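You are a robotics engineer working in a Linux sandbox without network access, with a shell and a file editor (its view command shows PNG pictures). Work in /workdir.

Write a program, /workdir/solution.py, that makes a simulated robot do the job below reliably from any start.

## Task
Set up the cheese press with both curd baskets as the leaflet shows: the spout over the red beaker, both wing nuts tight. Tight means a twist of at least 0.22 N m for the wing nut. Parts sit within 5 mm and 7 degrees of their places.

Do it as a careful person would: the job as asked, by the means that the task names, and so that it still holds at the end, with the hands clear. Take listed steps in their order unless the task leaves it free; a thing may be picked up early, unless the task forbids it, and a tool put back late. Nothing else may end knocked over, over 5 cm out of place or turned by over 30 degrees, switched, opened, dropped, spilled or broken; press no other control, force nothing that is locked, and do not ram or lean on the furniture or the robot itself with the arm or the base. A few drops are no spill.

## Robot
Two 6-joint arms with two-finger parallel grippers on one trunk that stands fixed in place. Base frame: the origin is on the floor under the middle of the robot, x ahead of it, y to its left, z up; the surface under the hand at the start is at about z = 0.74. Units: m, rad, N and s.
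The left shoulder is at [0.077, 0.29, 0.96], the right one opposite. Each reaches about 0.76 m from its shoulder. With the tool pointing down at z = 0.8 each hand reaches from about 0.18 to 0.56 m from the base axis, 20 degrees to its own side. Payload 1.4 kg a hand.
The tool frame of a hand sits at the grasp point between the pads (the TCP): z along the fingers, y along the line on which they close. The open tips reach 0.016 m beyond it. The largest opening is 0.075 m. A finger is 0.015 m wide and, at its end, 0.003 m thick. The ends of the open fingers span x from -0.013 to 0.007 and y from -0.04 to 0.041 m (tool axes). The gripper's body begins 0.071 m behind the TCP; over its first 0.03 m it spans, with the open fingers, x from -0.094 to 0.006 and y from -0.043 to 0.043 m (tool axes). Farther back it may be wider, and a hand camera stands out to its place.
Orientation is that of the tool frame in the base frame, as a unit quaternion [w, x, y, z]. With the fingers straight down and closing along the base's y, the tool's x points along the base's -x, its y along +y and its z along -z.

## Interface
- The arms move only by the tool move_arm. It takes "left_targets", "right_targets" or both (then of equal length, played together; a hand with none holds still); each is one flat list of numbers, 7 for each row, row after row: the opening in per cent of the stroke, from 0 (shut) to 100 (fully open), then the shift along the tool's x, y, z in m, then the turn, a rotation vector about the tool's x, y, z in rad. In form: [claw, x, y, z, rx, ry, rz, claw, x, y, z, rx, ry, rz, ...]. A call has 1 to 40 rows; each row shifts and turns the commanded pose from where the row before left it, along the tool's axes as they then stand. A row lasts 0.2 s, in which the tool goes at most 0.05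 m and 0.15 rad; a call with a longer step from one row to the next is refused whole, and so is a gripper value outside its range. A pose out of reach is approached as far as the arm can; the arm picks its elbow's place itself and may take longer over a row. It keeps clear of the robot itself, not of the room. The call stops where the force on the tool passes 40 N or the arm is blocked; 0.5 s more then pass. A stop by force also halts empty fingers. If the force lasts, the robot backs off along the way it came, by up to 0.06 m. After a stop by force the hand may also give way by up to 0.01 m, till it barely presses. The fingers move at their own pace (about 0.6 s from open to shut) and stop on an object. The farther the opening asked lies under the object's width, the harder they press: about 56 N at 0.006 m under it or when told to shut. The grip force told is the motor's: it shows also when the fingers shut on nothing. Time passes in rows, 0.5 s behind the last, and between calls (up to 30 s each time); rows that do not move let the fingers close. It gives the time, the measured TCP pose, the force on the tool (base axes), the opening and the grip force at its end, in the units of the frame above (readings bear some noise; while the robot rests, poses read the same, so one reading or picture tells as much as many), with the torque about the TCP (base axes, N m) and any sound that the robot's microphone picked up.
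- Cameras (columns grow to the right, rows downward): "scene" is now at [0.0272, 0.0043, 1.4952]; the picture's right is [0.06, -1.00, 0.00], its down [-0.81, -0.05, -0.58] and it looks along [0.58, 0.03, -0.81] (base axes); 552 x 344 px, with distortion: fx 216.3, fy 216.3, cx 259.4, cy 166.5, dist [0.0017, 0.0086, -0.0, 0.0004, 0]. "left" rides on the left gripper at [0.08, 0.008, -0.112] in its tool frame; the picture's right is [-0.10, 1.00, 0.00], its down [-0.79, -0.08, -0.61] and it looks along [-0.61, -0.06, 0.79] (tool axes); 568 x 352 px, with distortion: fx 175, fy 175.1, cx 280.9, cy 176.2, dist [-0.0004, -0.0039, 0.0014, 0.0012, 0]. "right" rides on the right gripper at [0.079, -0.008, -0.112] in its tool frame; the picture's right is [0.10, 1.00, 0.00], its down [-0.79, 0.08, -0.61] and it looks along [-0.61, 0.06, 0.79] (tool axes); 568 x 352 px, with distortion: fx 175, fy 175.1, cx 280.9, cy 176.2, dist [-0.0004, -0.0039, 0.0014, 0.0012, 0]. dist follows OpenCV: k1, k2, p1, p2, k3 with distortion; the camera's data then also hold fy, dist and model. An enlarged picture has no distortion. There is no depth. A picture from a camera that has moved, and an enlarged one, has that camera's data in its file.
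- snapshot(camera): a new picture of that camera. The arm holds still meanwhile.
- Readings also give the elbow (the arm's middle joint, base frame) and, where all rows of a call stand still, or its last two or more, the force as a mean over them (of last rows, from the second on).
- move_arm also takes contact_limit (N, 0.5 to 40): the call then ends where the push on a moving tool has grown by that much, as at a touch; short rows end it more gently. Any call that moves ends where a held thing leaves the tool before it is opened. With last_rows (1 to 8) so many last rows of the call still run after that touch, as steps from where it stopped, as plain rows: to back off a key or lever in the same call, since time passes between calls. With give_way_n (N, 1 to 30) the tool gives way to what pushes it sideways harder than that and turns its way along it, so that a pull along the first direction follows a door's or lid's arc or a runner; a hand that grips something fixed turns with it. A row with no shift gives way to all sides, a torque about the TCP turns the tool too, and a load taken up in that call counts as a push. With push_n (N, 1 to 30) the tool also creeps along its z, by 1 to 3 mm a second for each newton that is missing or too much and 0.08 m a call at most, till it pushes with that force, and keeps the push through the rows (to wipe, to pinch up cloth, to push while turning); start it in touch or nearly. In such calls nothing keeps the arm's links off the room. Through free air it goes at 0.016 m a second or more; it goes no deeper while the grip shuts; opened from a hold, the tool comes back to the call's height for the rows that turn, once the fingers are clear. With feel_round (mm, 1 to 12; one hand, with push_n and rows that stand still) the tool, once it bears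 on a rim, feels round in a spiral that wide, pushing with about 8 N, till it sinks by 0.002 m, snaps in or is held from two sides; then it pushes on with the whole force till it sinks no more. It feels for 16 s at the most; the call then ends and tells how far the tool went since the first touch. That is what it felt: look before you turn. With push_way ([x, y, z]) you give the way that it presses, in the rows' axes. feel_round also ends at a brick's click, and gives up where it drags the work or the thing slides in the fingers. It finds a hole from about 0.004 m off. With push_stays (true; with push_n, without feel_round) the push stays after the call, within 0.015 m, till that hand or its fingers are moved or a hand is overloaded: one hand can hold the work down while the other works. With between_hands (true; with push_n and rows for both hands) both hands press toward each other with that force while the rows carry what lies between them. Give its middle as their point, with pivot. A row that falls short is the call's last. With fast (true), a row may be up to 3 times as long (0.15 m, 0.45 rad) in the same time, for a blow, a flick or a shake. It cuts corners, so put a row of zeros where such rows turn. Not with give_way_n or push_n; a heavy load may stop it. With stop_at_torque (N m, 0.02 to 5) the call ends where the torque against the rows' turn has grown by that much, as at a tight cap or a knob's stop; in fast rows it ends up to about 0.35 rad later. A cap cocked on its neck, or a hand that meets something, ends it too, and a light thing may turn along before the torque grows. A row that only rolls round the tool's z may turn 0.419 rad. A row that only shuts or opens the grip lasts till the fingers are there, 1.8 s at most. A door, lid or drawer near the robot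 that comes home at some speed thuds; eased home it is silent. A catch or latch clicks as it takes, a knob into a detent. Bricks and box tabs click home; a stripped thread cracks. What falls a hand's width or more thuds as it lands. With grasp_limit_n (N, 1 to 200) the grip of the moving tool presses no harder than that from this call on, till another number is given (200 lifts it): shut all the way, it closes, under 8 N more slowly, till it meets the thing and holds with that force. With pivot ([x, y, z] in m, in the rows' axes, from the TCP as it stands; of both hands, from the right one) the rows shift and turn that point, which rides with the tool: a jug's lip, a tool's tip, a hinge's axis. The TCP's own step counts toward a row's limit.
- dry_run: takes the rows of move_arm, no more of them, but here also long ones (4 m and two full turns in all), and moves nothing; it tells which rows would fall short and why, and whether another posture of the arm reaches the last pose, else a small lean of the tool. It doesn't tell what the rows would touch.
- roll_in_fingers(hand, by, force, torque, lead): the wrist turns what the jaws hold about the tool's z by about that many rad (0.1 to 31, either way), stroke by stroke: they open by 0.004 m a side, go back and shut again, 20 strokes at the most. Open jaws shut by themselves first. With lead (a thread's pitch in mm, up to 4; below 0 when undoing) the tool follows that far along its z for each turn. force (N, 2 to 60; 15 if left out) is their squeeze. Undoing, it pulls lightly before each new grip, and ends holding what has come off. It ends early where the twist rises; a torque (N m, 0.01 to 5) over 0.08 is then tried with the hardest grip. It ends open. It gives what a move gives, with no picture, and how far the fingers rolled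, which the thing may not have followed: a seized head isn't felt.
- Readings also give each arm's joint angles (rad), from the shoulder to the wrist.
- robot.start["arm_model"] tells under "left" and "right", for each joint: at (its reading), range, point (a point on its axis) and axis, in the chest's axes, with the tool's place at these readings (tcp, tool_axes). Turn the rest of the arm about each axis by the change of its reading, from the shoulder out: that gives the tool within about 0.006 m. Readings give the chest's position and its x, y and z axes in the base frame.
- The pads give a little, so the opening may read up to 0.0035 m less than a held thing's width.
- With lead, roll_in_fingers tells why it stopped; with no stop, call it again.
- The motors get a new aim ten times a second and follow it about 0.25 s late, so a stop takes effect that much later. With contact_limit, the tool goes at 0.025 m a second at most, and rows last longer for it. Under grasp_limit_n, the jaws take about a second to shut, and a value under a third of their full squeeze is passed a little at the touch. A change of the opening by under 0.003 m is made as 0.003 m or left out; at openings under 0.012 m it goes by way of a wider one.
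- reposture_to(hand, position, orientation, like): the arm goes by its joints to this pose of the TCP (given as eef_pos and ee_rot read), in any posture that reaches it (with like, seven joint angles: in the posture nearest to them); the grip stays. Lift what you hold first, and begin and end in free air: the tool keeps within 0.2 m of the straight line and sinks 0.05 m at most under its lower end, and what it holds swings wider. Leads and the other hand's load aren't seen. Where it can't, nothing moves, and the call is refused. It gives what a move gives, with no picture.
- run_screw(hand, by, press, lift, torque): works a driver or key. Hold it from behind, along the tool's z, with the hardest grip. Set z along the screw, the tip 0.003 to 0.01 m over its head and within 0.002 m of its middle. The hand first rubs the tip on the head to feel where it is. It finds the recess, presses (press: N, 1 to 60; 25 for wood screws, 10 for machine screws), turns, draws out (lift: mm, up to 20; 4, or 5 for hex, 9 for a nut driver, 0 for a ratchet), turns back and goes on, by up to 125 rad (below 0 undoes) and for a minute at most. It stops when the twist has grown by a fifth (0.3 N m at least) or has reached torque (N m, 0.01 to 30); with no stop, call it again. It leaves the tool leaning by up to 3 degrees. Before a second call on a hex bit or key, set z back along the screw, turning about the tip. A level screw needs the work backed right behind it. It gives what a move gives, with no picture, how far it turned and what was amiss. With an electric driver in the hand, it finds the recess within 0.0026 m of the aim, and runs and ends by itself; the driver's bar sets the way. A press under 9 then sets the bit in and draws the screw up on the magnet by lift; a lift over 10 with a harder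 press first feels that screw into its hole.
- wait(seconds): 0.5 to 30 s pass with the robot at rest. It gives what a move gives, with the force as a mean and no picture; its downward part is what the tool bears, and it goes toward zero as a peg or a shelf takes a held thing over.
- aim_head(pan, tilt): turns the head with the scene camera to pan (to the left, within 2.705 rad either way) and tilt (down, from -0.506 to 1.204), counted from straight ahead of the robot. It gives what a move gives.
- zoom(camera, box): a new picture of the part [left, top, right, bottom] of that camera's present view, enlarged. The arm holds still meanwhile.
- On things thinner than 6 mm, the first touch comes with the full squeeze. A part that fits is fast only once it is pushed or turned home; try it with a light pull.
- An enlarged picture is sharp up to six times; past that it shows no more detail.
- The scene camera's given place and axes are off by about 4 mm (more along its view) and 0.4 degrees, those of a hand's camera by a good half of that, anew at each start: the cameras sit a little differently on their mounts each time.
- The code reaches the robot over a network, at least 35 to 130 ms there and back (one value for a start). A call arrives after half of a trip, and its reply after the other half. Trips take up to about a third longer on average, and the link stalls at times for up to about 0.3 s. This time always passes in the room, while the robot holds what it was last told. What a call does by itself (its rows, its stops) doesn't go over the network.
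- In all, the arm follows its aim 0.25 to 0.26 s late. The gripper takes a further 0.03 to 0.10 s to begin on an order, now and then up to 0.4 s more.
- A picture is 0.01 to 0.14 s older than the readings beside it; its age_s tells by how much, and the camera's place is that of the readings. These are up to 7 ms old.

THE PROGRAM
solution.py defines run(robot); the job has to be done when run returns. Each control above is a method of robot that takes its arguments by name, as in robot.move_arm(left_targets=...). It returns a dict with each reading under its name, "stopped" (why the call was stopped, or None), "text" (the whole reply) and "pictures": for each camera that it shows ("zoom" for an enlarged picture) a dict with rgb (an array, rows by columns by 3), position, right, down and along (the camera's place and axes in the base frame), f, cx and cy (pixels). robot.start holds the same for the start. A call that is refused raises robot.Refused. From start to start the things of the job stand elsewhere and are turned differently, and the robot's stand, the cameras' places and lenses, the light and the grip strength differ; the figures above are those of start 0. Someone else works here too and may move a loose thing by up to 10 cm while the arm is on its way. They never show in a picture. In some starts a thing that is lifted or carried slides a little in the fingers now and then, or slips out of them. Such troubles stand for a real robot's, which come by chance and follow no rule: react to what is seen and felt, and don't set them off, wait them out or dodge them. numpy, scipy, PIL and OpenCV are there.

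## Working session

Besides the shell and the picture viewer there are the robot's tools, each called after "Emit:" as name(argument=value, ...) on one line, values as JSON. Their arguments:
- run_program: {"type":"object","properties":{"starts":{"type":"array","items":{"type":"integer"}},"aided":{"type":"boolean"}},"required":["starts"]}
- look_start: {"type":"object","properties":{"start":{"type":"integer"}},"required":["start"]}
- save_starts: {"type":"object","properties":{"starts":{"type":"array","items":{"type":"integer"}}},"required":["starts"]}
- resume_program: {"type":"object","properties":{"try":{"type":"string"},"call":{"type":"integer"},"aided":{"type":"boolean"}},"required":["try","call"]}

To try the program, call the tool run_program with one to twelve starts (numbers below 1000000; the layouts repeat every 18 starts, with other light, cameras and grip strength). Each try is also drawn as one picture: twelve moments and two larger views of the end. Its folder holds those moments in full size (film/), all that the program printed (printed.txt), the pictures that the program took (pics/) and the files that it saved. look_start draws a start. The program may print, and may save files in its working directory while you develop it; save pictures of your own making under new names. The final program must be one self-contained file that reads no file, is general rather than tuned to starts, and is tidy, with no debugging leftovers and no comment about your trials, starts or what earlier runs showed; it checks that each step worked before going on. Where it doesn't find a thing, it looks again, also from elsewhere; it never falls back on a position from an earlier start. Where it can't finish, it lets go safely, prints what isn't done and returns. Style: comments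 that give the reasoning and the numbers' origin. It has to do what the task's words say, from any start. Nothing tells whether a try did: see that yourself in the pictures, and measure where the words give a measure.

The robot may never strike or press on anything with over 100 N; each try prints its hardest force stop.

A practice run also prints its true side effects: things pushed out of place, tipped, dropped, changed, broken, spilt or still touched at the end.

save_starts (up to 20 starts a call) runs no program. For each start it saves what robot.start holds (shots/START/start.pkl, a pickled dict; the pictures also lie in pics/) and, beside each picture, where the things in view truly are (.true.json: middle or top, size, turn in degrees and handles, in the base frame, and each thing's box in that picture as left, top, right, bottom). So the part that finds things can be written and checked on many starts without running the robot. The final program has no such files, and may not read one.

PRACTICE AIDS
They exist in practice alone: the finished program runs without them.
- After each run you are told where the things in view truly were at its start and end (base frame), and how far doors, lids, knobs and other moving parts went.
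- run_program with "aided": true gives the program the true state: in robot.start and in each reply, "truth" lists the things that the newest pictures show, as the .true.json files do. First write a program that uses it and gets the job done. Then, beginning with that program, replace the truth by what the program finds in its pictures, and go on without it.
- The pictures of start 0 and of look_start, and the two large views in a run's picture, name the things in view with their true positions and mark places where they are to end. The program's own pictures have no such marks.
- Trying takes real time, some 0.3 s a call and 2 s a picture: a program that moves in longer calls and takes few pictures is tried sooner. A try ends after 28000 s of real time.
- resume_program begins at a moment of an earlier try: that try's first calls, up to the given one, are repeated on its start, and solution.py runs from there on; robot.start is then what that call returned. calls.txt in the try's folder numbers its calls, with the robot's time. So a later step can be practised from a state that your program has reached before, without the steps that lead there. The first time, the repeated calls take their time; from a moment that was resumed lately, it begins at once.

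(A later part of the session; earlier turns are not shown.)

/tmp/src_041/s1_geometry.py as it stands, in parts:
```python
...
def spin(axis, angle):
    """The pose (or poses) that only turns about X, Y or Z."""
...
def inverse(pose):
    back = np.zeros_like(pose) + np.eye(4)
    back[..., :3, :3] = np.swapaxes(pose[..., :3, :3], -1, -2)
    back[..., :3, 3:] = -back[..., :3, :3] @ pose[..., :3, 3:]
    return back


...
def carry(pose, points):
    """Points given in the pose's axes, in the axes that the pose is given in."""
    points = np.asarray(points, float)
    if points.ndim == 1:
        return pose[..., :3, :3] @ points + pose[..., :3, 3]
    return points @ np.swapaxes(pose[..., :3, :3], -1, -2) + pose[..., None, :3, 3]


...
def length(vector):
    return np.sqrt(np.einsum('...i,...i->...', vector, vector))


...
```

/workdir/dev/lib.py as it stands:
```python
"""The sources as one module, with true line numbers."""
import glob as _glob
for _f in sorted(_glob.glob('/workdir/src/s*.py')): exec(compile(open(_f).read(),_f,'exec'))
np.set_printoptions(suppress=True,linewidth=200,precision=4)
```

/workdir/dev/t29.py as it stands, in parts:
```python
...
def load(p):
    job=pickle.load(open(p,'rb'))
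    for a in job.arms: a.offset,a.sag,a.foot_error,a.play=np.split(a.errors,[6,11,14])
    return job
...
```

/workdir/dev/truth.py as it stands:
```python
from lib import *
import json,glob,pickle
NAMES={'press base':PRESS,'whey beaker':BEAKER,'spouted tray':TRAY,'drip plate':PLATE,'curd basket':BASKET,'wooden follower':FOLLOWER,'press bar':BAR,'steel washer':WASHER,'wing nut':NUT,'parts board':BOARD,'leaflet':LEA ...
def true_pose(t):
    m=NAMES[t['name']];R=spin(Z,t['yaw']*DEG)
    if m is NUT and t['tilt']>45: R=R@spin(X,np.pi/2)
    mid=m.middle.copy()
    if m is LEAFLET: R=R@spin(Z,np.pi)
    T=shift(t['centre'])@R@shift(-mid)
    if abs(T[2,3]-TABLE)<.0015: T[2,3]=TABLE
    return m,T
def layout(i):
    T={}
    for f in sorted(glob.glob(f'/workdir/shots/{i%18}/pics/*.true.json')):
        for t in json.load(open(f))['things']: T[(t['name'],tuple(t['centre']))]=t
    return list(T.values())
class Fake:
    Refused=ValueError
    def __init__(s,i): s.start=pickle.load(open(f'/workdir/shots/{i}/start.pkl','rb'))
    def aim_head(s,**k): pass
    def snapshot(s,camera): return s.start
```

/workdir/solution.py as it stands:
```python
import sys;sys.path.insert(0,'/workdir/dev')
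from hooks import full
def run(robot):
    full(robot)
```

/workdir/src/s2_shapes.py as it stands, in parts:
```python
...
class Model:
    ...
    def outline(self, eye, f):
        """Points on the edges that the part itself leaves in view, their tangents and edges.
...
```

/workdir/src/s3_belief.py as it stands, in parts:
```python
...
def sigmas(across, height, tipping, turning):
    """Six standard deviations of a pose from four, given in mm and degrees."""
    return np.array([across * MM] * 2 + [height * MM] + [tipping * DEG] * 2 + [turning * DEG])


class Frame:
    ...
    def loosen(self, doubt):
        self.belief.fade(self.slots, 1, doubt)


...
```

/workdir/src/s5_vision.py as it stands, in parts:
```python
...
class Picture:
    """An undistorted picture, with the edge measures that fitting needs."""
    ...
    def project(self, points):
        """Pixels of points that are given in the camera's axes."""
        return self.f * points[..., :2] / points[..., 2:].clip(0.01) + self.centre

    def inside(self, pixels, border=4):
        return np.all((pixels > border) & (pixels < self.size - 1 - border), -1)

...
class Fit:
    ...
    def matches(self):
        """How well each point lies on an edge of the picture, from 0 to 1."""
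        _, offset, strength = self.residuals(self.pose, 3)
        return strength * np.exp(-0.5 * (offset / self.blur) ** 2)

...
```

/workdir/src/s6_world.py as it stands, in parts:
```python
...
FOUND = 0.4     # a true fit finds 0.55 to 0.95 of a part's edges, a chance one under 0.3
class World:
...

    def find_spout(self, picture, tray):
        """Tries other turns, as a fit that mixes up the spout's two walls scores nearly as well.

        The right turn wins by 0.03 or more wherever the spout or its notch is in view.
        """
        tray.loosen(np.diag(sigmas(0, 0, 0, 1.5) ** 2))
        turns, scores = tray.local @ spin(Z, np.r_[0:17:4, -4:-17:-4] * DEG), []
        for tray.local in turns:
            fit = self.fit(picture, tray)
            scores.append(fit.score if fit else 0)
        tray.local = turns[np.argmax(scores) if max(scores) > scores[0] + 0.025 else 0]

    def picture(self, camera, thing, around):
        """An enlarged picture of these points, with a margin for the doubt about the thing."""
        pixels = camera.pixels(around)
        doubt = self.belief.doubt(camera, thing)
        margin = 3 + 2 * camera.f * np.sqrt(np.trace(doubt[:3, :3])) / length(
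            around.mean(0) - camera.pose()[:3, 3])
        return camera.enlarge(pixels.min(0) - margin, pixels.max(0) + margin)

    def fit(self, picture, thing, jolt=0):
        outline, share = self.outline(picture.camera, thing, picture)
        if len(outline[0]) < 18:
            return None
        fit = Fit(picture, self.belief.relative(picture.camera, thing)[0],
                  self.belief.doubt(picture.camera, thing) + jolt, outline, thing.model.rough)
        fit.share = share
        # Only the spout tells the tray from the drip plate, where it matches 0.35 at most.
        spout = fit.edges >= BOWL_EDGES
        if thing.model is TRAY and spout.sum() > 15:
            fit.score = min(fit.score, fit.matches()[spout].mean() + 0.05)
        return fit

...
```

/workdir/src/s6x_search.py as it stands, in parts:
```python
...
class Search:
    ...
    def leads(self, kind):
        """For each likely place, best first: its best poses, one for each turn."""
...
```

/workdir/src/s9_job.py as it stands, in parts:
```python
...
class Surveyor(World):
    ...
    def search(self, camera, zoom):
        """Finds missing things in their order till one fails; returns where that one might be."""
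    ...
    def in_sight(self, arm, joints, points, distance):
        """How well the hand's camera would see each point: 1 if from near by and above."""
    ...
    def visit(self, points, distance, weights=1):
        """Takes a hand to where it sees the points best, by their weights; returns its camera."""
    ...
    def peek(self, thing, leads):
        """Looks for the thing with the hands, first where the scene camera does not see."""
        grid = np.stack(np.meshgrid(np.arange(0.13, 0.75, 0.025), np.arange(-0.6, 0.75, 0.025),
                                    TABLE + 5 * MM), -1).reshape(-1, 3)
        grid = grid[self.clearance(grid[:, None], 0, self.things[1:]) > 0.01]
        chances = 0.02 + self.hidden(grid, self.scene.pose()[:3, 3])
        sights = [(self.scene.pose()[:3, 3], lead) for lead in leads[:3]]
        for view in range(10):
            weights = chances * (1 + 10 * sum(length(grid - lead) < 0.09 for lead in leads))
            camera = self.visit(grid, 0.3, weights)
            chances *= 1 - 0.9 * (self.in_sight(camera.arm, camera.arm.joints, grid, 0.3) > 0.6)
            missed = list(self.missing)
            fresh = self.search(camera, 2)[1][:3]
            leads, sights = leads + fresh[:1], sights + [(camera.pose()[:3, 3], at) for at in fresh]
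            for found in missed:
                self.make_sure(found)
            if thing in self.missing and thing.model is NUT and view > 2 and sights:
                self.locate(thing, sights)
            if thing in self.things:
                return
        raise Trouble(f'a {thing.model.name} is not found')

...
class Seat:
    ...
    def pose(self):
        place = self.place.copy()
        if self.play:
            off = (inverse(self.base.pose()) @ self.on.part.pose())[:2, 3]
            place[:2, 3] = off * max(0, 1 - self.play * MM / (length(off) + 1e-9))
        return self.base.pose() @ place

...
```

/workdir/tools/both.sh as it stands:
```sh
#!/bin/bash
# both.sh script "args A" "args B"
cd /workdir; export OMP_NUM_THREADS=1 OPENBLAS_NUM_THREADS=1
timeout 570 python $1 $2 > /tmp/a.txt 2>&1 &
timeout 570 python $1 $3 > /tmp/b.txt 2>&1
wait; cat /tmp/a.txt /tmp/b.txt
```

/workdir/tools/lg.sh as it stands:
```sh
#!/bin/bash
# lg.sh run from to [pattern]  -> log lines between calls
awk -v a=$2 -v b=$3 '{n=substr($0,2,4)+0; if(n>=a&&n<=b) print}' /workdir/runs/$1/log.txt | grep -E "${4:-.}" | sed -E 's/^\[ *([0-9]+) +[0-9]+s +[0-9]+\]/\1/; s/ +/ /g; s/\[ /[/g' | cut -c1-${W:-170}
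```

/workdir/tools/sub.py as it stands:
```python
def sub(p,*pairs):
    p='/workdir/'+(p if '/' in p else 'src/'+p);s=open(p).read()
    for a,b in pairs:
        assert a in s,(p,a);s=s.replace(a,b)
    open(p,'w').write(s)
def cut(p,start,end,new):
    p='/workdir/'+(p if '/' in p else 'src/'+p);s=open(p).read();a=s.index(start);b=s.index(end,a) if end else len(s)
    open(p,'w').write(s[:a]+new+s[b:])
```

```bash
cd /workdir; for s in 126 100 90 129 72 110; do echo == $s; grep -B400 -E "TROUBLE the (left|right) arm was|TROUBLE the fingers met" runs/054_start$s/log.txt | grep -E ">> move|TROUBLE the (left|right) arm was|TROUBLE the fingers met" | grep -B1 TROUBLE | grep -v '^--' | sed -E 's/^\[ *([0-9]+) +[0-9]+s +[0-9]+\]/\1/; s/ +/ /g; s/the held thing left the tool; the commanded pose is now the measured one//' | cut -c1-230; done; grep -n "SPOUT" runs/054_start*/log.txt | cut -c1-100
```

```text
== 126
555 >> move basket [0.266 0.381 0.74 ] left pinch 0 cost 0.4 lean -0 tilt 1 roll -1 to press [0.386 0.167 0.865] tilt 1
572 !! TROUBLE the left arm was stopped in row 6 (left hand):  @ send:228 < send:180 < follow:258 < sweep:270 < glide:277 < pick_up:398 < move:364
== 100
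269 >> move basket [0.469 0.304 0.74 ] left pinch 0 cost 0.4 lean -0 tilt 0 roll -0 to press [0.355 0.066 0.802] tilt 0
287 !! TROUBLE the left arm was stopped in row 6 (left hand):  @ send:228 < send:180 < follow:258 < sweep:270 < glide:277 < pick_up:398 < move:364
513 >> move follower [0.523 0.456 0.74 ] left pinch 0 cost 0.7 lean 10 tilt 0 roll -0 to press [0.355 0.067 0.895] tilt 1
532 !! TROUBLE the left arm was stopped in row 4 (left hand):  @ send:228 < send:180 < follow:258 < travel:280 < set_down:426 < move:366
== 90
245 >> move tray [ 0.254 -0.068 0.74 ] left pinch 0 cost 1.0 lean 20 tilt 1 roll 0 to press [0.388 0.155 0.798] tilt 1
260 !! TROUBLE the left arm was stopped in row 6 (left hand):  @ send:228 < send:180 < follow:258 < sweep:270 < glide:277 < pick_up:398 < move:364
== 129
502 >> move bar [ 0.426 -0.076 0.74 ] left pinch 1 cost 2.6 lean 45 tilt 0 roll -0 to press [0.481 0.178 0.925] tilt 1
519 !! TROUBLE the left arm was stopped in row 6 (left hand):  @ send:228 < send:180 < follow:258 < sweep:270 < glide:277 < pick_up:398 < move:364
== 72
859 >> move wing nut [ 0.222 -0.153 0.759] right pinch 1 cost 4.9 lean -30 tilt 90 roll -1 to chassis [ 0.302 -0.061 0.74 ] tilt 0
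877 !! TROUBLE the right arm was stopped in row 4 (right hand):  @ send:228 < send:180 < follow:258 < travel:280 < set_down:426 < move:366
== 110
1109 >> move wing nut [ 0.519 -0.107 0.738] right pinch 0 cost 1.0 lean 25 tilt 1 roll 1 to press [0.279 0.112 0.954] tilt 1
1123 !! TROUBLE the fingers met something on their way round the wing nut @ pick_up:391 < move:364
runs/054_start100/log.txt:151:[ 264   309s  522] SPOUT turned 4.0
runs/054_start108/log.txt:159:[ 248   288s  500] SPOUT turned 4.0
runs/054_start108/log.txt:183:[ 282   326s  563] SPOUT turned 4.0
runs/054_start110/log.txt:173:[ 334   360s  654] SPOUT turned -4.0
runs/054_start110/log.txt:177:[ 337   364s  660] SPOUT turned 8.0
runs/054_start118/log.txt:85:[ 163   199s  382] SPOUT turned 16.0
runs/054_start118/log.txt:165:[ 281   357s  594] SPOUT turned -16.0
runs/054_start118/log.txt:168:[ 284   360s  598] SPOUT turned -4.0
runs/054_start124/log.txt:89:[ 159   186s  385] SPOUT turned 4.0
runs/054_start124/log.txt:98:[ 170   201s  409] SPOUT turned -4.0
runs/054_start124/log.txt:104:[ 177   207s  423] SPOUT turned -4.0
runs/054_start126/log.txt:185:[ 384   553s  943] SPOUT turned -4.0
runs/054_start126/log.txt:190:[ 394   562s  952] SPOUT turned 8.0
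runs/054_start126/log.txt:195:[ 399   585s  976] SPOUT turned 12.0
runs/054_start126/log.txt:202:[ 408   592s  990] SPOUT turned -12.0
runs/054_start128/log.txt:107:[ 183   223s  381] SPOUT turned 4.0
runs/054_start129/log.txt:99:[ 181   225s  388] SPOUT turned 4.0
runs/054_start129/log.txt:105:[ 185   228s  397] SPOUT turned 4.0
runs/054_start129/log.txt:110:[ 197   239s  410] SPOUT turned 4.0
runs/054_start72/log.txt:140:[ 303   347s  511] SPOUT turned 4.0
runs/054_start72/log.txt:155:[ 333   371s  559] SPOUT turned 4.0
runs/054_start90/log.txt:126:[ 250   317s  558] SPOUT turned 4.0
runs/054_start90/log.txt:129:[ 252   319s  562] SPOUT turned 4.0
runs/054_start90/log.txt:245:[ 334   415s  702] SPOUT turned 4.0
runs/054_start90/log.txt:259:[ 351   439s  741] SPOUT turned 4.0
runs/054_start90/log.txt:1305:[1639  1901s 3531] SPOUT turned -4.0
runs/054_start92/log.txt:205:[ 378   507s  795] SPOUT turned -4.0
runs/054_start92/log.txt:216:[ 391   522s  813] SPOUT turned -4.0
```

```bash
cd /workdir; W=150 tools/lg.sh 054_start126 378 425 "tray|SPOUT|grip"; W=150 tools/lg.sh 054_start110 328 345 "tray|SPOUT|grip"; grep -n "SPOUT" -B6 -A3 dev/hooks.py | cut -c1-200
```

```text
382 fit left tray n=266 sc=0.82 d=[0.1 -3.8 3.3] [-0.9 -0.1 -0.1] chi=3.2 sig=[2. 2.1 1.4]
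384 SPOUT turned -4.0
384 fit left tray n=314 sc=0.81 d=[-0.4 -0.4 -0. ] [0. 0. 3.9] chi=3.1 sig=[0.4 0.4 0.3]
390 grip left 0.0 -> 2.2 55.7N
394 SPOUT turned 8.0
394 fit left tray n=290 sc=0.81 d=[-0.6 -2.8 -0. ] [-0.4 -0.2 -4.5] chi=2.0 sig=[1.7 1.6 1.9]
399 SPOUT turned 12.0
399 fit left tray n=262 sc=0.46 d=[-0.7 -0.6 -0.4] [1.8 -1.1 0.6] chi=5.3 sig=[0.3 0.4 0.4]
400 fit scene tray n=184 sc=0.53 d=[-0.4 0.4 -0.1] [0. 0.1 -1. ] chi=2.0 sig=[0.3 0.4 0.4]
400 JOLT scene tray n=184 sc=0.61 d=[-1.4 0.5 0.2] [0.4 1.8 0.9] chi=0.4 sig=[4.4 4.2 4.2]
408 SPOUT turned -12.0
408 fit left tray n=281 sc=0.46 d=[-0.2 -0. -0.2] [0.1 0.1 0.6] chi=1.1 sig=[0.3 0.4 0.4]
408 JOLT left tray n=281 sc=0.77 d=[0.4 0.6 -3. ] [0.3 1.6 0.3] chi=0.9 sig=[4.4 4.2 4.2]
409 fit scene tray n=239 sc=0.81 d=[-0.8 -1.3 0. ] [-0.1 -0. -0.3] chi=2.8 sig=[0.6 0.6 0.4]
422 fit left tray n=311 sc=0.76 d=[-0. -0. 0.1] [-0. -0.1 0.2] chi=0.5 sig=[0.3 0.4 0.4]
423 grip left 18.0 -> 18.2 0.2N
425 fit left tray n=267 sc=0.84 d=[-0.2 -0.1 0.7] [0. 0.7 -0. ] chi=0.6 sig=[1.6 1.6 1.6]
334 SPOUT turned -4.0
334 fit right tray n=325 sc=0.80 d=[-0.1 -0.1 0. ] [-0. 0. 4.] chi=2.6 sig=[0.3 0.3 0.3]
335 grip right 18.0 -> 18.2 0.1N
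337 SPOUT turned 8.0
337 fit right tray n=327 sc=0.80 d=[0.8 -0.3 0.5] [-0.1 0.2 -8. ] chi=3.4 sig=[1.7 1.6 1.6]
338 fit scene tray n=320 sc=0.75 d=[-0.9 0.4 0.3] [0.1 -0.1 0. ] chi=2.1 sig=[0.6 0.6 0.6]
338 == moved tray off seat [0.7 -0. 0.4] [-0.1 -0. 0. ] | est-true [-0.6 -6.5 0.3] true [0.367, 0.124, 0.807] tilt 0 yaw 178.0
339 STACK tray | bea 0.1,-0.3 tra 0.5,-0.6/0
213-_stack_after(Porter,'move',lambda th,*a:th.model.name);_stack_after(Job,'draw_near',lambda *a:'pull');_stack_after(Job,'screw',lambda *a:'screw')
214-_find_spout=World.find_spout
215-def find_spout(s,pic,tray):
216-    T=tray.local;G['quiet']=True
217-    try: _find_spout(s,pic,tray)
218-    finally: G['quiet']=False
219:    if length(gap(T,tray.local))>1e-6: say('SPOUT turned',np.degrees(gap(T,tray.local)[5]).round())
220-World.find_spout=find_spout
```

```bash
cd /workdir; python - <<'E'
import sys; sys.path.insert(0,'tools')
from sub import *
cut('s6_world.py','''    def find_spout(''','''    def picture(''','''    def find_spout(self, picture, tray):
        """Tries other turns, as a fit can settle with the spout's two walls mixed up."""
        tray.loosen(np.diag(sigmas(0, 0, 0, 1.5) ** 2))
        turns, scores = tray.local @ spin(Z, np.r_[0:17:4, -4:-17:-4] * DEG), []
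        for tray.local in turns:
            fit = self.fit(picture, tray)
            scores.append(fit.spout if fit else 0)
        tray.local = turns[np.argmax(scores) if max(scores) > max(scores[0], FOUND) + 0.08 else 0]

''')
sub('s6_world.py',('''        fit.share = share
        # Only the spout tells the tray from the drip plate, where it matches 0.35 at most.
        spout = fit.edges >= BOWL_EDGES
        if thing.model is TRAY and spout.sum() > 15:
            fit.score = min(fit.score, fit.matches()[spout].mean() + 0.05)
''','''        fit.share, fit.spout, spout = share, 0, fit.edges >= BOWL_EDGES
        # The spout alone tells the tray's turn, and the tray from the drip plate.  In its true
        # place it scores 0.5 to 0.8, anywhere else up to 0.35.
        if thing.model is TRAY and spout.sum() > 15:
            fit.spout = fit.matches()[spout].mean()
            fit.score = min(fit.score, fit.spout + 0.05)
'''))
sub('s9_job.py',('''            weights = chances * (1 + 10 * sum(length(grid - lead) < 0.09 for lead in leads))
            camera = self.visit(grid, 0.3, weights)
            chances *= 1 - 0.9 * (self.in_sight(camera.arm, camera.arm.joints, grid, 0.3) > 0.6)
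            missed = list(self.missing)
            fresh = self.search(camera, 2)[1][:3]
''','''            camera = self.visit(grid, 0.3, chances * (1 + 10 * near(leads)))
            seen = self.in_sight(camera.arm, camera.arm.joints, grid, 0.3) > 0.6
            missed = list(self.missing)
            fresh = self.search(camera, 2)[1][:3]
            # Where its tint shows, it may only be seen from the wrong side.
            chances[seen] *= np.where(near(fresh), 0.4, 0.1)[seen]
'''),('''        sights = [(self.scene.pose()[:3, 3], lead) for lead in leads[:3]]
''','''        sights = [(self.scene.pose()[:3, 3], lead) for lead in leads[:3]]

        def near(places):
            return sum((length(grid - place) < 0.09 for place in places), np.zeros(len(grid)))

'''))
E
sed -n 1,40p dev/t63.py
```

```text
import sys
from truth import *
from PIL import Image
V=[v for v in pickle.load(open('/workdir/dev/tray_fits.pkl','rb')) if v['score']>.5][int(sys.argv[1])::4]
R=[];m=TRAY
for v in V:
    pic=Picture(None,np.array(Image.open(v['file']).convert('RGB')),v['f'],v['centre'])
    for y in (0,-3,5,-8,12):
        T=v['pose']@spin(Z,y*DEG);o=m.outline(inverse(T)[:3,3],pic.f);ok=pic.inside(pic.project(carry(T,o[0])))
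        o=[p[ok][::ok.sum()//500+1] for p in o];D=np.diag(sigmas(.5,.5,.5,.5)**2)
        f=Fit(pic,T,D,o,m.rough);g=Fit(pic,T,D+np.diag(sigmas(0,0,0,8)**2),o,m.rough)
        R.append((y,g.score-f.score,np.degrees(gap(v['pose'],f.pose)[5]),np.degrees(gap(v['pose'],g.pose)[5])))
R=np.array(R)
for y in (0,-3,5,-8,12):
    q=R[R[:,0]==y];fin=np.where(q[:,1]>.025,q[:,3],q[:,2]);print(y,len(q),'gain',np.percentile(q[:,1],[0,10,50,100]).round(3),'right',np.mean(abs(fin)<2).round(2),np.sort(abs(fin))[-4:].round(1))
```

```bash
cd /workdir; cat > dev/t66.py <<'E'
import sys
from truth import *
from PIL import Image
V=[v for v in pickle.load(open('/workdir/dev/tray_fits.pkl','rb')) if v['score']>.5][int(sys.argv[1])::4]
R=[];m=TRAY
def fit(pic,T):
    o=m.outline(inverse(T)[:3,3],pic.f);ok=pic.inside(pic.project(carry(T,o[0])))
    f=Fit(pic,T,np.diag(sigmas(.5,.5,.5,1.6)**2),[p[ok][::ok.sum()//500+1] for p in o],m.rough);k=f.edges>=BOWL_EDGES
    return f,(f.matches()[k].mean() if k.sum()>15 else 0)
for v in V:
    pic=Picture(None,np.array(Image.open(v['file']).convert('RGB')),v['f'],v['centre'])
    for y in (0,-3,6,-9):
        fs=[fit(pic,v['pose']@spin(Z,(y+t)*DEG)) for t in np.r_[0:17:4,-4:-17:-4]];s=[f[1] for f in fs]
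        k=np.argmax(s) if max(s)>max(s[0],FOUND)+.08 else 0
        R.append((y,np.degrees(gap(v['pose'],fs[k][0].pose)[5]),s[k]))
R=np.array(R)
for y in (0,-3,6,-9):
    q=R[R[:,0]==y];o=np.argsort(abs(q[:,1]))[-4:];print(y,len(q),'right',np.mean(abs(q[:,1])<2).round(2),q[o,1].round(1),q[o,2].round(2))
E
tools/both.sh dev/t66.py 0 1
```

```text
0 51 right 1.0 [-0.6 -0.8  0.9  1.7] [0.06 0.73 0.65 0.69]
-3 51 right 0.98 [ 0.8 -1.2  1.7 -4.3] [0.65 0.59 0.68 0.05]
6 51 right 0.94 [1.8 2.7 6.5 7.6] [0.73 0.31 0.15 0.06]
-9 51 right 0.94 [ 1.8 -8.3 -8.6 -9.8] [0.72 0.09 0.1  0.3 ]
0 50 right 1.0 [-0.3 -0.3 -0.3 -0.8] [0.74 0.7  0.69 0.72]
-3 50 right 0.98 [-0.3 -0.3 -0.9 -2.5] [0.7  0.7  0.68 0.12]
6 50 right 0.96 [-0.3 -0.8  6.8  9.7] [0.7  0.69 0.19 0.19]
-9 50 right 0.96 [ -0.3  -0.8  -8.4 -11.8] [0.7  0.71 0.1  0.24]
```

```bash
cd /workdir; cat tools/build.sh; tools/build.sh; awk 'length>100' solution.py | wc -l; python -m pyflakes solution.py 2>/dev/null; python -c "import solution" && cp solution.py keep/sol_055.py; wc solution.py
```

```text
#!/bin/sh
# concatenates the sources into solution.py
cd /workdir && python - <<'P'
import glob,re
t='\n\n\n'.join(open(f).read().strip('\n') for f in sorted(glob.glob('src/s*.py')))+'\n'
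t=re.sub(r'\n{4,}','\n\n\n',t)
open('solution.py','w').write(t);compile(t,'solution.py','exec')
print(len(t.splitlines()),'lines; long:',[i+1 for i,l in enumerate(t.splitlines()) if len(l)>100])
P
2568 lines; long: []
0
  2568  16295 129922 solution.py
```

Emit:
run_program(starts=[132,133,134,135,136,137,138,139,140,141,142,143])

```text
start 132: the program ran to its end; ended at 1678 s after 1465 calls; force stops 0; side effects: none; picture: runs/055_start132/film.png
truly, at the start (base frame, m): press base middle [0.502, 0.063, 0.851], turned -96.0 degrees; whey beaker middle [0.349, 0.096, 0.756], turned -36.0 degrees; spouted tray middle [0.362, -0.14, 0.749], turned -96.0 degrees; drip plate middle [0.56, -0.153, 0.752], turned -62.0 degrees; curd basket middle [0.34, 0.27, 0.766], turned -73.0 degrees; wooden follower middle [0.429, 0.508, 0.756], turned -114.0 degrees; curd basket middle [0.5, 0.255, 0.766], turned -90.0 degrees; wooden follower middle [0.579, 0.402, 0.756], turned 132.0 degrees; press bar middle [0.394, -0.347, 0.749], turned 8.0 degrees; steel washer middle [0.47, -0.268, 0.757], turned -90.0 degrees; steel washer middle [0.517, -0.268, 0.757], turned -90.0 degrees; wing nut middle [0.553, -0.328, 0.748], turned 17.0 degrees; wing nut middle [0.273, 0.056, 0.748], turned -99.0 degrees; parts board middle [0.445, -0.268, 0.748], turned -90.0 degrees
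truly, at the end (base frame, m): press base middle [0.502, 0.062, 0.851], turned -96.0 degrees; whey beaker middle [0.444, 0.069, 0.779], turned -32.0 degrees; spouted tray middle [0.516, 0.061, 0.806], turned -96.0 degrees; drip plate middle [0.528, 0.059, 0.867], turned -59.0 degrees; curd basket middle [0.528, 0.06, 0.891], turned -179.0 degrees; wooden follower middle [0.528, 0.06, 0.845], turned -171.0 degrees; curd basket middle [0.527, 0.06, 0.827], turned -107.0 degrees; wooden follower middle [0.528, 0.059, 0.909], turned 98.0 degrees; press bar middle [0.526, 0.059, 0.934], turned 83.0 degrees; steel washer middle [0.515, -0.028, 0.944], turned 8.0 degrees; steel washer middle [0.536, 0.147, 0.944], turned 22.0 degrees; wing nut middle [0.535, 0.147, 0.957], turned 150.0 degrees; wing nut middle [0.516, -0.028, 0.956], turned -5.0 degrees
Trouble: the follower is not where it was.
The press is set up.

start 133: the program ran to its end; ended at 2124 s after 1951 calls; force stops 0; side effects: none; picture: runs/055_start133/film.png
truly, at the start (base frame, m): press base middle [0.526, 0.05, 0.851], turned -90.0 degrees; whey beaker middle [0.341, 0.142, 0.756], turned 155.0 degrees; spouted tray middle [0.42, -0.15, 0.749], turned -86.0 degrees; drip plate middle [0.647, -0.155, 0.752], turned 85.0 degrees; curd basket middle [0.385, 0.316, 0.766], turned 2.0 degrees; wooden follower middle [0.382, 0.474, 0.756], turned -30.0 degrees; curd basket middle [0.596, 0.243, 0.766], turned -159.0 degrees; wooden follower middle [0.622, 0.407, 0.756], turned 83.0 degrees; press bar middle [0.493, -0.438, 0.749], turned -62.0 degrees; steel washer middle [0.468, -0.254, 0.757], turned -89.0 degrees; steel washer middle [0.515, -0.253, 0.757], turned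 -89.0 degrees; wing nut middle [0.545, -0.126, 0.748], turned 120.0 degrees; wing nut middle [0.352, -0.35, 0.748], turned 38.0 degrees; parts board middle [0.443, -0.255, 0.748], turned -89.0 degrees
truly, at the end (base frame, m): press base middle [0.51, 0.037, 0.851], turned -99.0 degrees; whey beaker middle [0.452, 0.046, 0.779], turned -135.0 degrees; spouted tray middle [0.525, 0.036, 0.807], turned -98.0 degrees; drip plate middle [0.536, 0.032, 0.866], turned 98.0 degrees; curd basket middle [0.535, 0.034, 0.827], turned 15.0 degrees; wooden follower middle [0.535, 0.033, 0.845], turned -149.0 degrees; curd basket middle [0.535, 0.034, 0.891], turned -146.0 degrees; wooden follower middle [0.535, 0.034, 0.909], turned 35.0 degrees; press bar middle [0.534, 0.034, 0.934], turned 81.0 degrees; steel washer middle [0.52, -0.053, 0.944], turned -139.0 degrees; steel washer middle [0.547, 0.121, 0.943], turned 16.0 degrees; wing nut middle [0.547, 0.121, 0.956], turned 22.0 degrees; wing nut middle [0.521, -0.053, 0.956], turned 7.0 degrees
Trouble: the basket is not where it was.
Trouble: the right arm was stopped in row 7 (right hand): the held thing left the tool; the commanded pose is now the measured one.
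Trouble: the right arm finds no free way.
Trouble: the left arm was stopped in row 27 (left hand): the held thing left the tool; the commanded pose is now the measured one.
The press is set up.

start 134: the program ran to its end; ended at 1971 s after 1845 calls; force stops 0; side effects: none; picture: runs/055_start134/film.png
truly, at the start (base frame, m): press base middle [0.446, 0.204, 0.851], turned -79.0 degrees; whey beaker middle [0.279, 0.246, 0.756], turned 130.0 degrees; spouted tray middle [0.407, 0.002, 0.749], turned -85.0 degrees; drip plate middle [0.334, -0.265, 0.752], turned -83.0 degrees; curd basket middle [0.336, 0.471, 0.766], turned 155.0 degrees; wooden follower middle [0.32, 0.655, 0.756], turned -40.0 degrees; curd basket middle [0.52, 0.421, 0.766], turned 3.0 degrees; wooden follower middle [0.617, 0.556, 0.756], turned -119.0 degrees; press bar middle [0.506, -0.235, 0.749], turned -103.0 degrees; steel washer middle [0.336, -0.113, 0.757], turned -96.0 degrees; steel washer middle [0.383, -0.117, 0.757], turned -96.0 degrees; wing nut middle [0.274, -0.116, 0.756], turned -51.0 degrees; wing nut middle [0.283, 0.035, 0.748], turned -9.0 degrees; parts board middle [0.311, -0.11, 0.748], turned -96.0 degrees
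truly, at the end (base frame, m): press base middle [0.447, 0.204, 0.851], turned -79.0 degrees; whey beaker middle [0.39, 0.193, 0.779], turned 71.0 degrees; spouted tray middle [0.46, 0.207, 0.807], turned -79.0 degrees; drip plate middle [0.473, 0.209, 0.866], turned -18.0 degrees; curd basket middle [0.471, 0.209, 0.827], turned 54.0 degrees; wooden follower middle [0.472, 0.208, 0.845], turned -99.0 degrees; curd basket middle [0.472, 0.209, 0.891], turned -13.0 degrees; wooden follower middle [0.472, 0.208, 0.909], turned -149.0 degrees; press bar middle [0.47, 0.208, 0.934], turned 101.0 degrees; steel washer middle [0.453, 0.295, 0.943], turned -25.0 degrees; steel washer middle [0.487, 0.123, 0.944], turned -53.0 degrees; wing nut middle [0.454, 0.295, 0.956], turned 38.0 degrees; wing nut middle [0.488, 0.122, 0.956], turned -123.0 degrees
Trouble: the left arm was stopped in row 6 (left hand): the held thing left the tool; the commanded pose is now the measured one.
Trouble: the left arm was stopped in row 10 (left hand): the held thing left the tool; the commanded pose is now the measured one.
The press is set up.

start 135: the program ran to its end; ended at 1562 s after 1488 calls; force stops 0; side effects: none; picture: runs/055_start135/film.png
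truly, at the start (base frame, m): press base middle [0.38, 0.067, 0.851], turned -10.0 degrees; whey beaker middle [0.317, 0.27, 0.756], turned 166.0 degrees; spouted tray middle [0.233, -0.132, 0.749], turned -97.0 degrees; drip plate middle [0.456, -0.124, 0.752], turned -81.0 degrees; curd basket middle [0.21, 0.293, 0.766], turned -175.0 degrees; wooden follower middle [0.278, 0.448, 0.756], turned 136.0 degrees; curd basket middle [0.455, 0.264, 0.766], turned 109.0 degrees; wooden follower middle [0.526, 0.427, 0.756], turned -2.0 degrees; press bar middle [0.339, -0.338, 0.749], turned -173.0 degrees; steel washer middle [0.356, -0.24, 0.757], turned -88.0 degrees; steel washer middle [0.403, -0.238, 0.757], turned -88.0 degrees; wing nut middle [0.239, -0.408, 0.748], turned 170.0 degrees; wing nut middle [0.547, -0.229, 0.748], turned 145.0 degrees; parts board middle [0.331, -0.24, 0.748], turned -88.0 degrees
truly, at the end (base frame, m): press base middle [0.379, 0.068, 0.851], turned -10.0 degrees; whey beaker middle [0.369, 0.009, 0.779], turned 55.0 degrees; spouted tray middle [0.382, 0.081, 0.806], turned -11.0 degrees; drip plate middle [0.386, 0.091, 0.867], turned -87.0 degrees; curd basket middle [0.385, 0.09, 0.891], turned 53.0 degrees; wooden follower middle [0.386, 0.09, 0.845], turned 115.0 degrees; curd basket middle [0.385, 0.09, 0.827], turned 94.0 degrees; wooden follower middle [0.384, 0.09, 0.909], turned -33.0 degrees; press bar middle [0.385, 0.091, 0.934], turned -11.0 degrees; steel washer middle [0.47, 0.074, 0.944], turned -43.0 degrees; steel washer middle [0.297, 0.107, 0.944], turned -100.0 degrees; wing nut middle [0.47, 0.076, 0.957], turned -163.0 degrees; wing nut middle [0.297, 0.107, 0.956], turned 70.0 degrees
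The press is set up.

start 136: the program ran to its end; ended at 2090 s after 1960 calls; force stops 0; side effects: none; picture: runs/055_start136/film.png
truly, at the start (base frame, m): press base middle [0.331, 0.072, 0.851], turned -88.0 degrees; whey beaker middle [0.506, 0.132, 0.756], turned -121.0 degrees; spouted tray middle [0.229, -0.134, 0.749], turned -105.0 degrees; drip plate middle [0.536, -0.047, 0.752], turned -83.0 degrees; curd basket middle [0.253, 0.281, 0.766], turned 4.0 degrees; wooden follower middle [0.288, 0.457, 0.756], turned -136.0 degrees; curd basket middle [0.47, 0.31, 0.766], turned 65.0 degrees; wooden follower middle [0.526, 0.464, 0.756], turned 173.0 degrees; press bar middle [0.404, -0.439, 0.749], turned 138.0 degrees; steel washer middle [0.452, -0.165, 0.757], turned -84.0 degrees; steel washer middle [0.498, -0.16, 0.757], turned -84.0 degrees; wing nut middle [0.18, 0.112, 0.748], turned 65.0 degrees; wing nut middle [0.431, -0.292, 0.748], turned 162.0 degrees; parts board middle [0.427, -0.167, 0.748], turned -84.0 degrees
truly, at the end (base frame, m): press base middle [0.33, 0.071, 0.851], turned -89.0 degrees; whey beaker middle [0.27, 0.07, 0.779], turned -138.0 degrees; spouted tray middle [0.344, 0.071, 0.806], turned -89.0 degrees; drip plate middle [0.354, 0.072, 0.867], turned -47.0 degrees; curd basket middle [0.353, 0.072, 0.891], turned 33.0 degrees; wooden follower middle [0.354, 0.071, 0.845], turned 135.0 degrees; curd basket middle [0.354, 0.071, 0.827], turned -36.0 degrees; wooden follower middle [0.355, 0.072, 0.909], turned 83.0 degrees; press bar middle [0.354, 0.071, 0.934], turned -89.0 degrees; steel washer middle [0.355, -0.017, 0.944], turned -94.0 degrees; steel washer middle [0.352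, 0.159, 0.944], turned -98.0 degrees; wing nut middle [0.356, -0.016, 0.957], turned 46.0 degrees; wing nut middle [0.353, 0.16, 0.956], turned 151.0 degrees
Trouble: the basket is not where it was.
Trouble: the left arm was stopped in row 1 (left hand): the held thing left the tool; the commanded pose is now the measured one.
Trouble: the left arm was stopped in row 6 (left hand): the held thing left the tool; the commanded pose is now the measured one.
The press is set up.

start 137: the program ran to its end; ended at 1727 s after 1580 calls; force stops 0; side effects: none; picture: runs/055_start137/film.png
truly, at the start (base frame, m): press base middle [0.426, 0.15, 0.851], turned -90.0 degrees; whey beaker middle [0.264, 0.215, 0.756], turned -106.0 degrees; spouted tray middle [0.305, -0.049, 0.749], turned -91.0 degrees; drip plate middle [0.499, -0.065, 0.752], turned -90.0 degrees; curd basket middle [0.41, 0.363, 0.766], turned -81.0 degrees; wooden follower middle [0.352, 0.537, 0.756], turned 167.0 degrees; curd basket middle [0.563, 0.355, 0.766], turned -1.0 degrees; wooden follower middle [0.49, 0.56, 0.756], turned -41.0 degrees; press bar middle [0.447, -0.3, 0.749], turned -178.0 degrees; steel washer middle [0.531, -0.205, 0.757], turned -81.0 degrees; steel washer middle [0.578, -0.197, 0.757], turned -81.0 degrees; wing nut middle [0.32, -0.204, 0.748], turned -130.0 degrees; wing nut middle [0.591, 0.114, 0.748], turned 38.0 degrees; parts board middle [0.506, -0.209, 0.748], turned -81.0 degrees
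truly, at the end (base frame, m): press base middle [0.426, 0.15, 0.851], turned -90.0 degrees; whey beaker middle [0.367, 0.151, 0.779], turned -16.0 degrees; spouted tray middle [0.44, 0.15, 0.807], turned -90.0 degrees; drip plate middle [0.451, 0.149, 0.866], turned -84.0 degrees; curd basket middle [0.451, 0.15, 0.827], turned -151.0 degrees; wooden follower middle [0.451, 0.15, 0.845], turned 116.0 degrees; curd basket middle [0.45, 0.149, 0.891], turned -3.0 degrees; wooden follower middle [0.451, 0.149, 0.909], turned -92.0 degrees; press bar middle [0.45, 0.15, 0.934], turned -90.0 degrees; steel washer middle [0.45, 0.062, 0.943], turned 8.0 degrees; steel washer middle [0.451, 0.238, 0.944], turned 19.0 degrees; wing nut middle [0.45, 0.238, 0.956], turned 60.0 degrees; wing nut middle [0.45, 0.062, 0.956], turned -8.0 degrees
The press is set up.

start 138: the program ran to its end; ended at 1796 s after 1679 calls; force stops 0; side effects: none; picture: runs/055_start138/film.png
truly, at the start (base frame, m): press base middle [0.469, 0.103, 0.851], turned -9.0 degrees; whey beaker middle [0.266, 0.124, 0.756], turned 55.0 degrees; spouted tray middle [0.323, -0.116, 0.749], turned -92.0 degrees; drip plate middle [0.541, -0.119, 0.752], turned -90.0 degrees; curd basket middle [0.355, 0.326, 0.766], turned 96.0 degrees; wooden follower middle [0.291, 0.499, 0.756], turned -62.0 degrees; curd basket middle [0.483, 0.357, 0.766], turned -107.0 degrees; wooden follower middle [0.46, 0.566, 0.756], turned 50.0 degrees; press bar middle [0.425, -0.275, 0.749], turned -1.0 degrees; steel washer middle [0.42, -0.218, 0.757], turned -90.0 degrees; steel washer middle [0.467, -0.218, 0.757], turned -90.0 degrees; wing nut middle [0.481, -0.404, 0.748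], turned -131.0 degrees; wing nut middle [0.288, -0.351, 0.748], turned 44.0 degrees; parts board middle [0.395, -0.218, 0.748], turned -90.0 degrees
truly, at the end (base frame, m): press base middle [0.469, 0.104, 0.851], turned -10.0 degrees; whey beaker middle [0.459, 0.046, 0.779], turned 25.0 degrees; spouted tray middle [0.471, 0.119, 0.807], turned -9.0 degrees; drip plate middle [0.474, 0.128, 0.866], turned -88.0 degrees; curd basket middle [0.473, 0.127, 0.827], turned 118.0 degrees; wooden follower middle [0.474, 0.126, 0.845], turned -112.0 degrees; curd basket middle [0.474, 0.126, 0.891], turned -133.0 degrees; wooden follower middle [0.473, 0.126, 0.909], turned 0.0 degrees; press bar middle [0.474, 0.127, 0.934], turned -10.0 degrees; steel washer middle [0.56, 0.112, 0.944], turned -43.0 degrees; steel washer middle [0.386, 0.142, 0.943], turned -112.0 degrees; wing nut middle [0.56, 0.113, 0.956], turned -114.0 degrees; wing nut middle [0.386, 0.142, 0.956], turned -73.0 degrees
The press is set up.

start 139: the program ran to its end; ended at 2053 s after 1767 calls; force stops 1, the hardest at 40 N; side effects: none; picture: runs/055_start139/film.png
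truly, at the start (base frame, m): press base middle [0.535, 0.074, 0.851], turned 0.0 degrees; whey beaker middle [0.336, -0.101, 0.756], turned 20.0 degrees; spouted tray middle [0.455, -0.156, 0.749], turned 102.0 degrees; drip plate middle [0.682, -0.137, 0.752], turned 129.0 degrees; curd basket middle [0.412, 0.261, 0.766], turned 156.0 degrees; wooden follower middle [0.42, 0.398, 0.756], turned 160.0 degrees; curd basket middle [0.683, 0.291, 0.766], turned -97.0 degrees; wooden follower middle [0.664, 0.454, 0.756], turned 7.0 degrees; press bar middle [0.447, -0.475, 0.749], turned 176.0 degrees; steel washer middle [0.502, -0.269, 0.757], turned -91.0 degrees; steel washer middle [0.549, -0.27, 0.757], turned -91.0 degrees; wing nut middle [0.68, -0.313, 0.748], turned 103.0 degrees; wing nut middle [0.333, -0.276, 0.748], turned -112.0 degrees; parts board middle [0.477, -0.269, 0.748], turned -91.0 degrees
truly, at the end (base frame, m): press base middle [0.5, 0.076, 0.851], turned -6.0 degrees; whey beaker middle [0.494, 0.017, 0.779], turned -16.0 degrees; spouted tray middle [0.503, 0.09, 0.807], turned -6.0 degrees; drip plate middle [0.504, 0.097, 0.866], turned 152.0 degrees; curd basket middle [0.504, 0.097, 0.827], turned 144.0 degrees; wooden follower middle [0.504, 0.096, 0.845], turned 163.0 degrees; curd basket middle [0.504, 0.098, 0.891], turned -127.0 degrees; wooden follower middle [0.504, 0.097, 0.909], turned -31.0 degrees; press bar middle [0.504, 0.099, 0.934], turned 174.0 degrees; steel washer middle [0.59, 0.09, 0.944], turned -124.0 degrees; steel washer middle [0.416, 0.108, 0.943], turned 28.0 degrees; wing nut middle [0.415, 0.108, 0.956], turned -96.0 degrees; wing nut middle [0.59, 0.091, 0.956], turned 69.0 degrees
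The press is set up.

start 140: the program ran to its end; ended at 1966 s after 1692 calls; force stops 0; side effects: none; picture: runs/055_start140/film.png
truly, at the start (base frame, m): press base middle [0.379, 0.195, 0.851], turned -90.0 degrees; whey beaker middle [0.233, 0.275, 0.756], turned -50.0 degrees; spouted tray middle [0.263, -0.004, 0.749], turned -92.0 degrees; drip plate middle [0.502, -0.013, 0.752], turned -98.0 degrees; curd basket middle [0.251, 0.436, 0.766], turned 164.0 degrees; wooden follower middle [0.257, 0.568, 0.756], turned -156.0 degrees; curd basket middle [0.482, 0.416, 0.766], turned 30.0 degrees; wooden follower middle [0.391, 0.59, 0.756], turned 10.0 degrees; press bar middle [0.477, -0.271, 0.749], turned 121.0 degrees; steel washer middle [0.309, -0.118, 0.757], turned -94.0 degrees; steel washer middle [0.356, -0.121, 0.757], turned -94.0 degrees; wing nut middle [0.201, -0.188, 0.748], turned -79.0 degrees; wing nut middle [0.231, 0.131, 0.748], turned -7.0 degrees; parts board middle [0.284, -0.116, 0.748], turned -94.0 degrees
truly, at the end (base frame, m): press base middle [0.38, 0.196, 0.851], turned -90.0 degrees; whey beaker middle [0.321, 0.196, 0.779], turned -10.0 degrees; spouted tray middle [0.395, 0.196, 0.807], turned -89.0 degrees; drip plate middle [0.404, 0.195, 0.867], turned -82.0 degrees; curd basket middle [0.404, 0.196, 0.828], turned -175.0 degrees; wooden follower middle [0.404, 0.196, 0.846], turned 154.0 degrees; curd basket middle [0.405, 0.195, 0.892], turned -47.0 degrees; wooden follower middle [0.405, 0.194, 0.91], turned -60.0 degrees; press bar middle [0.404, 0.196, 0.935], turned 90.0 degrees; steel washer middle [0.404, 0.285, 0.945], turned -43.0 degrees; steel washer middle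 [0.405, 0.108, 0.945], turned -171.0 degrees; wing nut middle [0.404, 0.108, 0.957], turned -75.0 degrees; wing nut middle [0.404, 0.284, 0.958], turned 28.0 degrees
Trouble: a finger is caught on the wing nut.
Trouble: a finger is caught on the wing nut.
Trouble: a finger is caught on the wing nut.
Trouble: a finger is caught on the wing nut.
Trouble: a finger is caught on the wing nut.
Trouble: a finger is caught on the wing nut.
Trouble: a finger is caught on the wing nut.
Trouble: a finger is caught on the wing nut.
Trouble: a finger is caught on the wing nut.
Trouble: a finger is caught on the wing nut.
Given up: ten tries have failed.
Not done: the wing nut is not in place; the wing nuts are not tight.

start 141: the program ran to its end; ended at 1816 s after 1600 calls; force stops 0; side effects: none; picture: runs/055_start141/film.png
truly, at the start (base frame, m): press base middle [0.465, 0.16, 0.851], turned -88.0 degrees; whey beaker middle [0.286, 0.47, 0.756], turned -174.0 degrees; spouted tray middle [0.347, -0.062, 0.749], turned -100.0 degrees; drip plate middle [0.625, -0.056, 0.752], turned -98.0 degrees; curd basket middle [0.386, 0.359, 0.766], turned -100.0 degrees; wooden follower middle [0.29, 0.579, 0.756], turned 70.0 degrees; curd basket middle [0.511, 0.386, 0.766], turned -177.0 degrees; wooden follower middle [0.5, 0.589, 0.756], turned -18.0 degrees; press bar middle [0.537, -0.318, 0.749], turned -104.0 degrees; steel washer middle [0.364, -0.176, 0.757], turned -81.0 degrees; steel washer middle [0.411, -0.169, 0.757], turned -81.0 degrees; wing nut middle [0.47, -0.046, 0.748], turned 108.0 degrees; wing nut middle [0.279, 0.069, 0.748], turned -25.0 degrees; parts board middle [0.34, -0.18, 0.748], turned -81.0 degrees;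 leaflet middle [0.695, 0.281, 0.873], turned -86.0 degrees
truly, at the end (base frame, m): press base middle [0.466, 0.161, 0.851], turned -88.0 degrees; whey beaker middle [0.407, 0.159, 0.779], turned 97.0 degrees; spouted tray middle [0.479, 0.161, 0.807], turned -88.0 degrees; drip plate middle [0.49, 0.16, 0.866], turned -83.0 degrees; curd basket middle [0.49, 0.161, 0.827], turned -126.0 degrees; wooden follower middle [0.489, 0.16, 0.845], turned 14.0 degrees; curd basket middle [0.49, 0.162, 0.891], turned 83.0 degrees; wooden follower middle [0.49, 0.16, 0.909], turned -65.0 degrees; press bar middle [0.49, 0.162, 0.934], turned -88.0 degrees; steel washer middle [0.486, 0.25, 0.943], turned -15.0 degrees; steel washer middle [0.492, 0.074, 0.944], turned -40.0 degrees; wing nut middle [0.486, 0.25, 0.956], turned -130.0 degrees; wing nut middle [0.493, 0.074, 0.956], turned -118.0 degrees
The press is set up.

start 142: the program ran to its end; ended at 1709 s after 1594 calls; force stops 0; side effects: curd cup is still touched; picture: runs/055_start142/film.png
truly, at the start (base frame, m): press base middle [0.495, 0.032, 0.851], turned 4.0 degrees; whey beaker middle [0.286, 0.049, 0.756], turned -23.0 degrees; spouted tray middle [0.303, -0.157, 0.749], turned -84.0 degrees; drip plate middle [0.459, -0.155, 0.752], turned -177.0 degrees; curd basket middle [0.304, 0.227, 0.766], turned -7.0 degrees; wooden follower middle [0.359, 0.384, 0.756], turned -135.0 degrees; curd basket middle [0.426, 0.245, 0.766], turned -92.0 degrees; wooden follower middle [0.565, 0.255, 0.756], turned 6.0 degrees; press bar middle [0.382, -0.427, 0.749], turned 23.0 degrees; steel washer middle [0.425, -0.289, 0.757], turned -71.0 degrees; steel washer middle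 [0.469, -0.273, 0.757], turned -71.0 degrees; wing nut middle [0.609, -0.236, 0.748], turned 96.0 degrees; wing nut middle [0.259, -0.319, 0.748], turned 27.0 degrees; parts board middle [0.401, -0.297, 0.748], turned -71.0 degrees
truly, at the end (base frame, m): press base middle [0.495, 0.032, 0.851], turned 4.0 degrees; whey beaker middle [0.081, -0.614, 1.032], turned -161.0 degrees; spouted tray middle [0.303, -0.157, 0.749], turned -84.0 degrees; drip plate middle [0.459, -0.155, 0.752], turned -177.0 degrees; curd basket middle [0.304, 0.227, 0.766], turned -7.0 degrees; wooden follower middle [0.359, 0.384, 0.756], turned -135.0 degrees; curd basket middle [0.426, 0.245, 0.766], turned -92.0 degrees; wooden follower middle [0.565, 0.255, 0.756], turned 6.0 degrees; press bar middle [0.382, -0.427, 0.749], turned 23.0 degrees; steel washer middle [0.425, -0.289, 0.757], turned -71.0 degrees; steel washer middle [0.469, -0.273, 0.757], turned -71.0 degrees; wing nut middle [0.609, -0.236, 0.748], turned 96.0 degrees; wing nut middle [0.259, -0.319, 0.748], turned 27.0 degrees
Trouble: the right arm was stopped in row 5 (right hand): the held thing left the tool; the commanded pose is now the measured one.
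Trouble: a beaker is not found.
Trouble: a beaker is not found.
Trouble: a beaker is not found.
Trouble: a beaker is not found.
Trouble: a beaker is not found.
Trouble: a beaker is not found.
Trouble: a beaker is not found.
Trouble: a beaker is not found.
Trouble: a beaker is not found.
Given up: ten tries have failed.
Not done: the beaker is not in place; the tray is not in place; the basket is not in place; the follower is not in place; the drip plate is not in place; the basket is not in place; the follower is not in place; the bar is not in place; the washer is not in place; the washer is not in place; the wing nut is not in place; the wing nut is not in place; the wing nuts are not tight.

start 143: the program ran to its end; ended at 1748 s after 1539 calls; force stops 0; side effects: none; picture: runs/055_start143/film.png
truly, at the start (base frame, m): press base middle [0.372, 0.165, 0.851], turned -91.0 degrees; whey beaker middle [0.212, 0.256, 0.756], turned 18.0 degrees; spouted tray middle [0.281, -0.057, 0.749], turned -76.0 degrees; drip plate middle [0.492, -0.051, 0.752], turned -100.0 degrees; curd basket middle [0.264, 0.377, 0.766], turned -151.0 degrees; wooden follower middle [0.278, 0.542, 0.756], turned -35.0 degrees; curd basket middle [0.418, 0.379, 0.766], turned -79.0 degrees; wooden follower middle [0.468, 0.573, 0.756], turned 8.0 degrees; press bar middle [0.373, -0.363, 0.749], turned 133.0 degrees; steel washer middle [0.37, -0.168, 0.757], turned -90.0 degrees; steel washer middle [0.417, -0.168, 0.757], turned -90.0 degrees; wing nut middle [0.192, -0.221, 0.748], turned 149.0 degrees; wing nut middle [0.33, -0.22, 0.748], turned 13.0 degrees; parts board middle [0.345, -0.168, 0.748], turned -90.0 degrees; leaflet middle [0.73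, 0.116, 0.873], turned -83.0 degrees
truly, at the end (base frame, m): press base middle [0.373, 0.166, 0.851], turned -91.0 degrees; whey beaker middle [0.314, 0.167, 0.779], turned 151.0 degrees; spouted tray middle [0.387, 0.166, 0.806], turned -91.0 degrees; drip plate middle [0.397, 0.165, 0.867], turned -75.0 degrees; curd basket middle [0.397, 0.166, 0.891], turned 14.0 degrees; wooden follower middle [0.398, 0.165, 0.845], turned -66.0 degrees; curd basket middle [0.397, 0.165, 0.827], turned -164.0 degrees; wooden follower middle [0.396, 0.165, 0.909], turned -23.0 degrees; press bar middle [0.397, 0.166, 0.934], turned -91.0 degrees; steel washer middle [0.398, 0.254, 0.944], turned -14.0 degrees; steel washer middle [0.395, 0.077, 0.944], turned -120.0 degrees; wing nut middle [0.396, 0.077, 0.957], turned -135.0 degrees; wing nut middle [0.398, 0.253, 0.957], turned 90.0 degrees
The press is set up.
```

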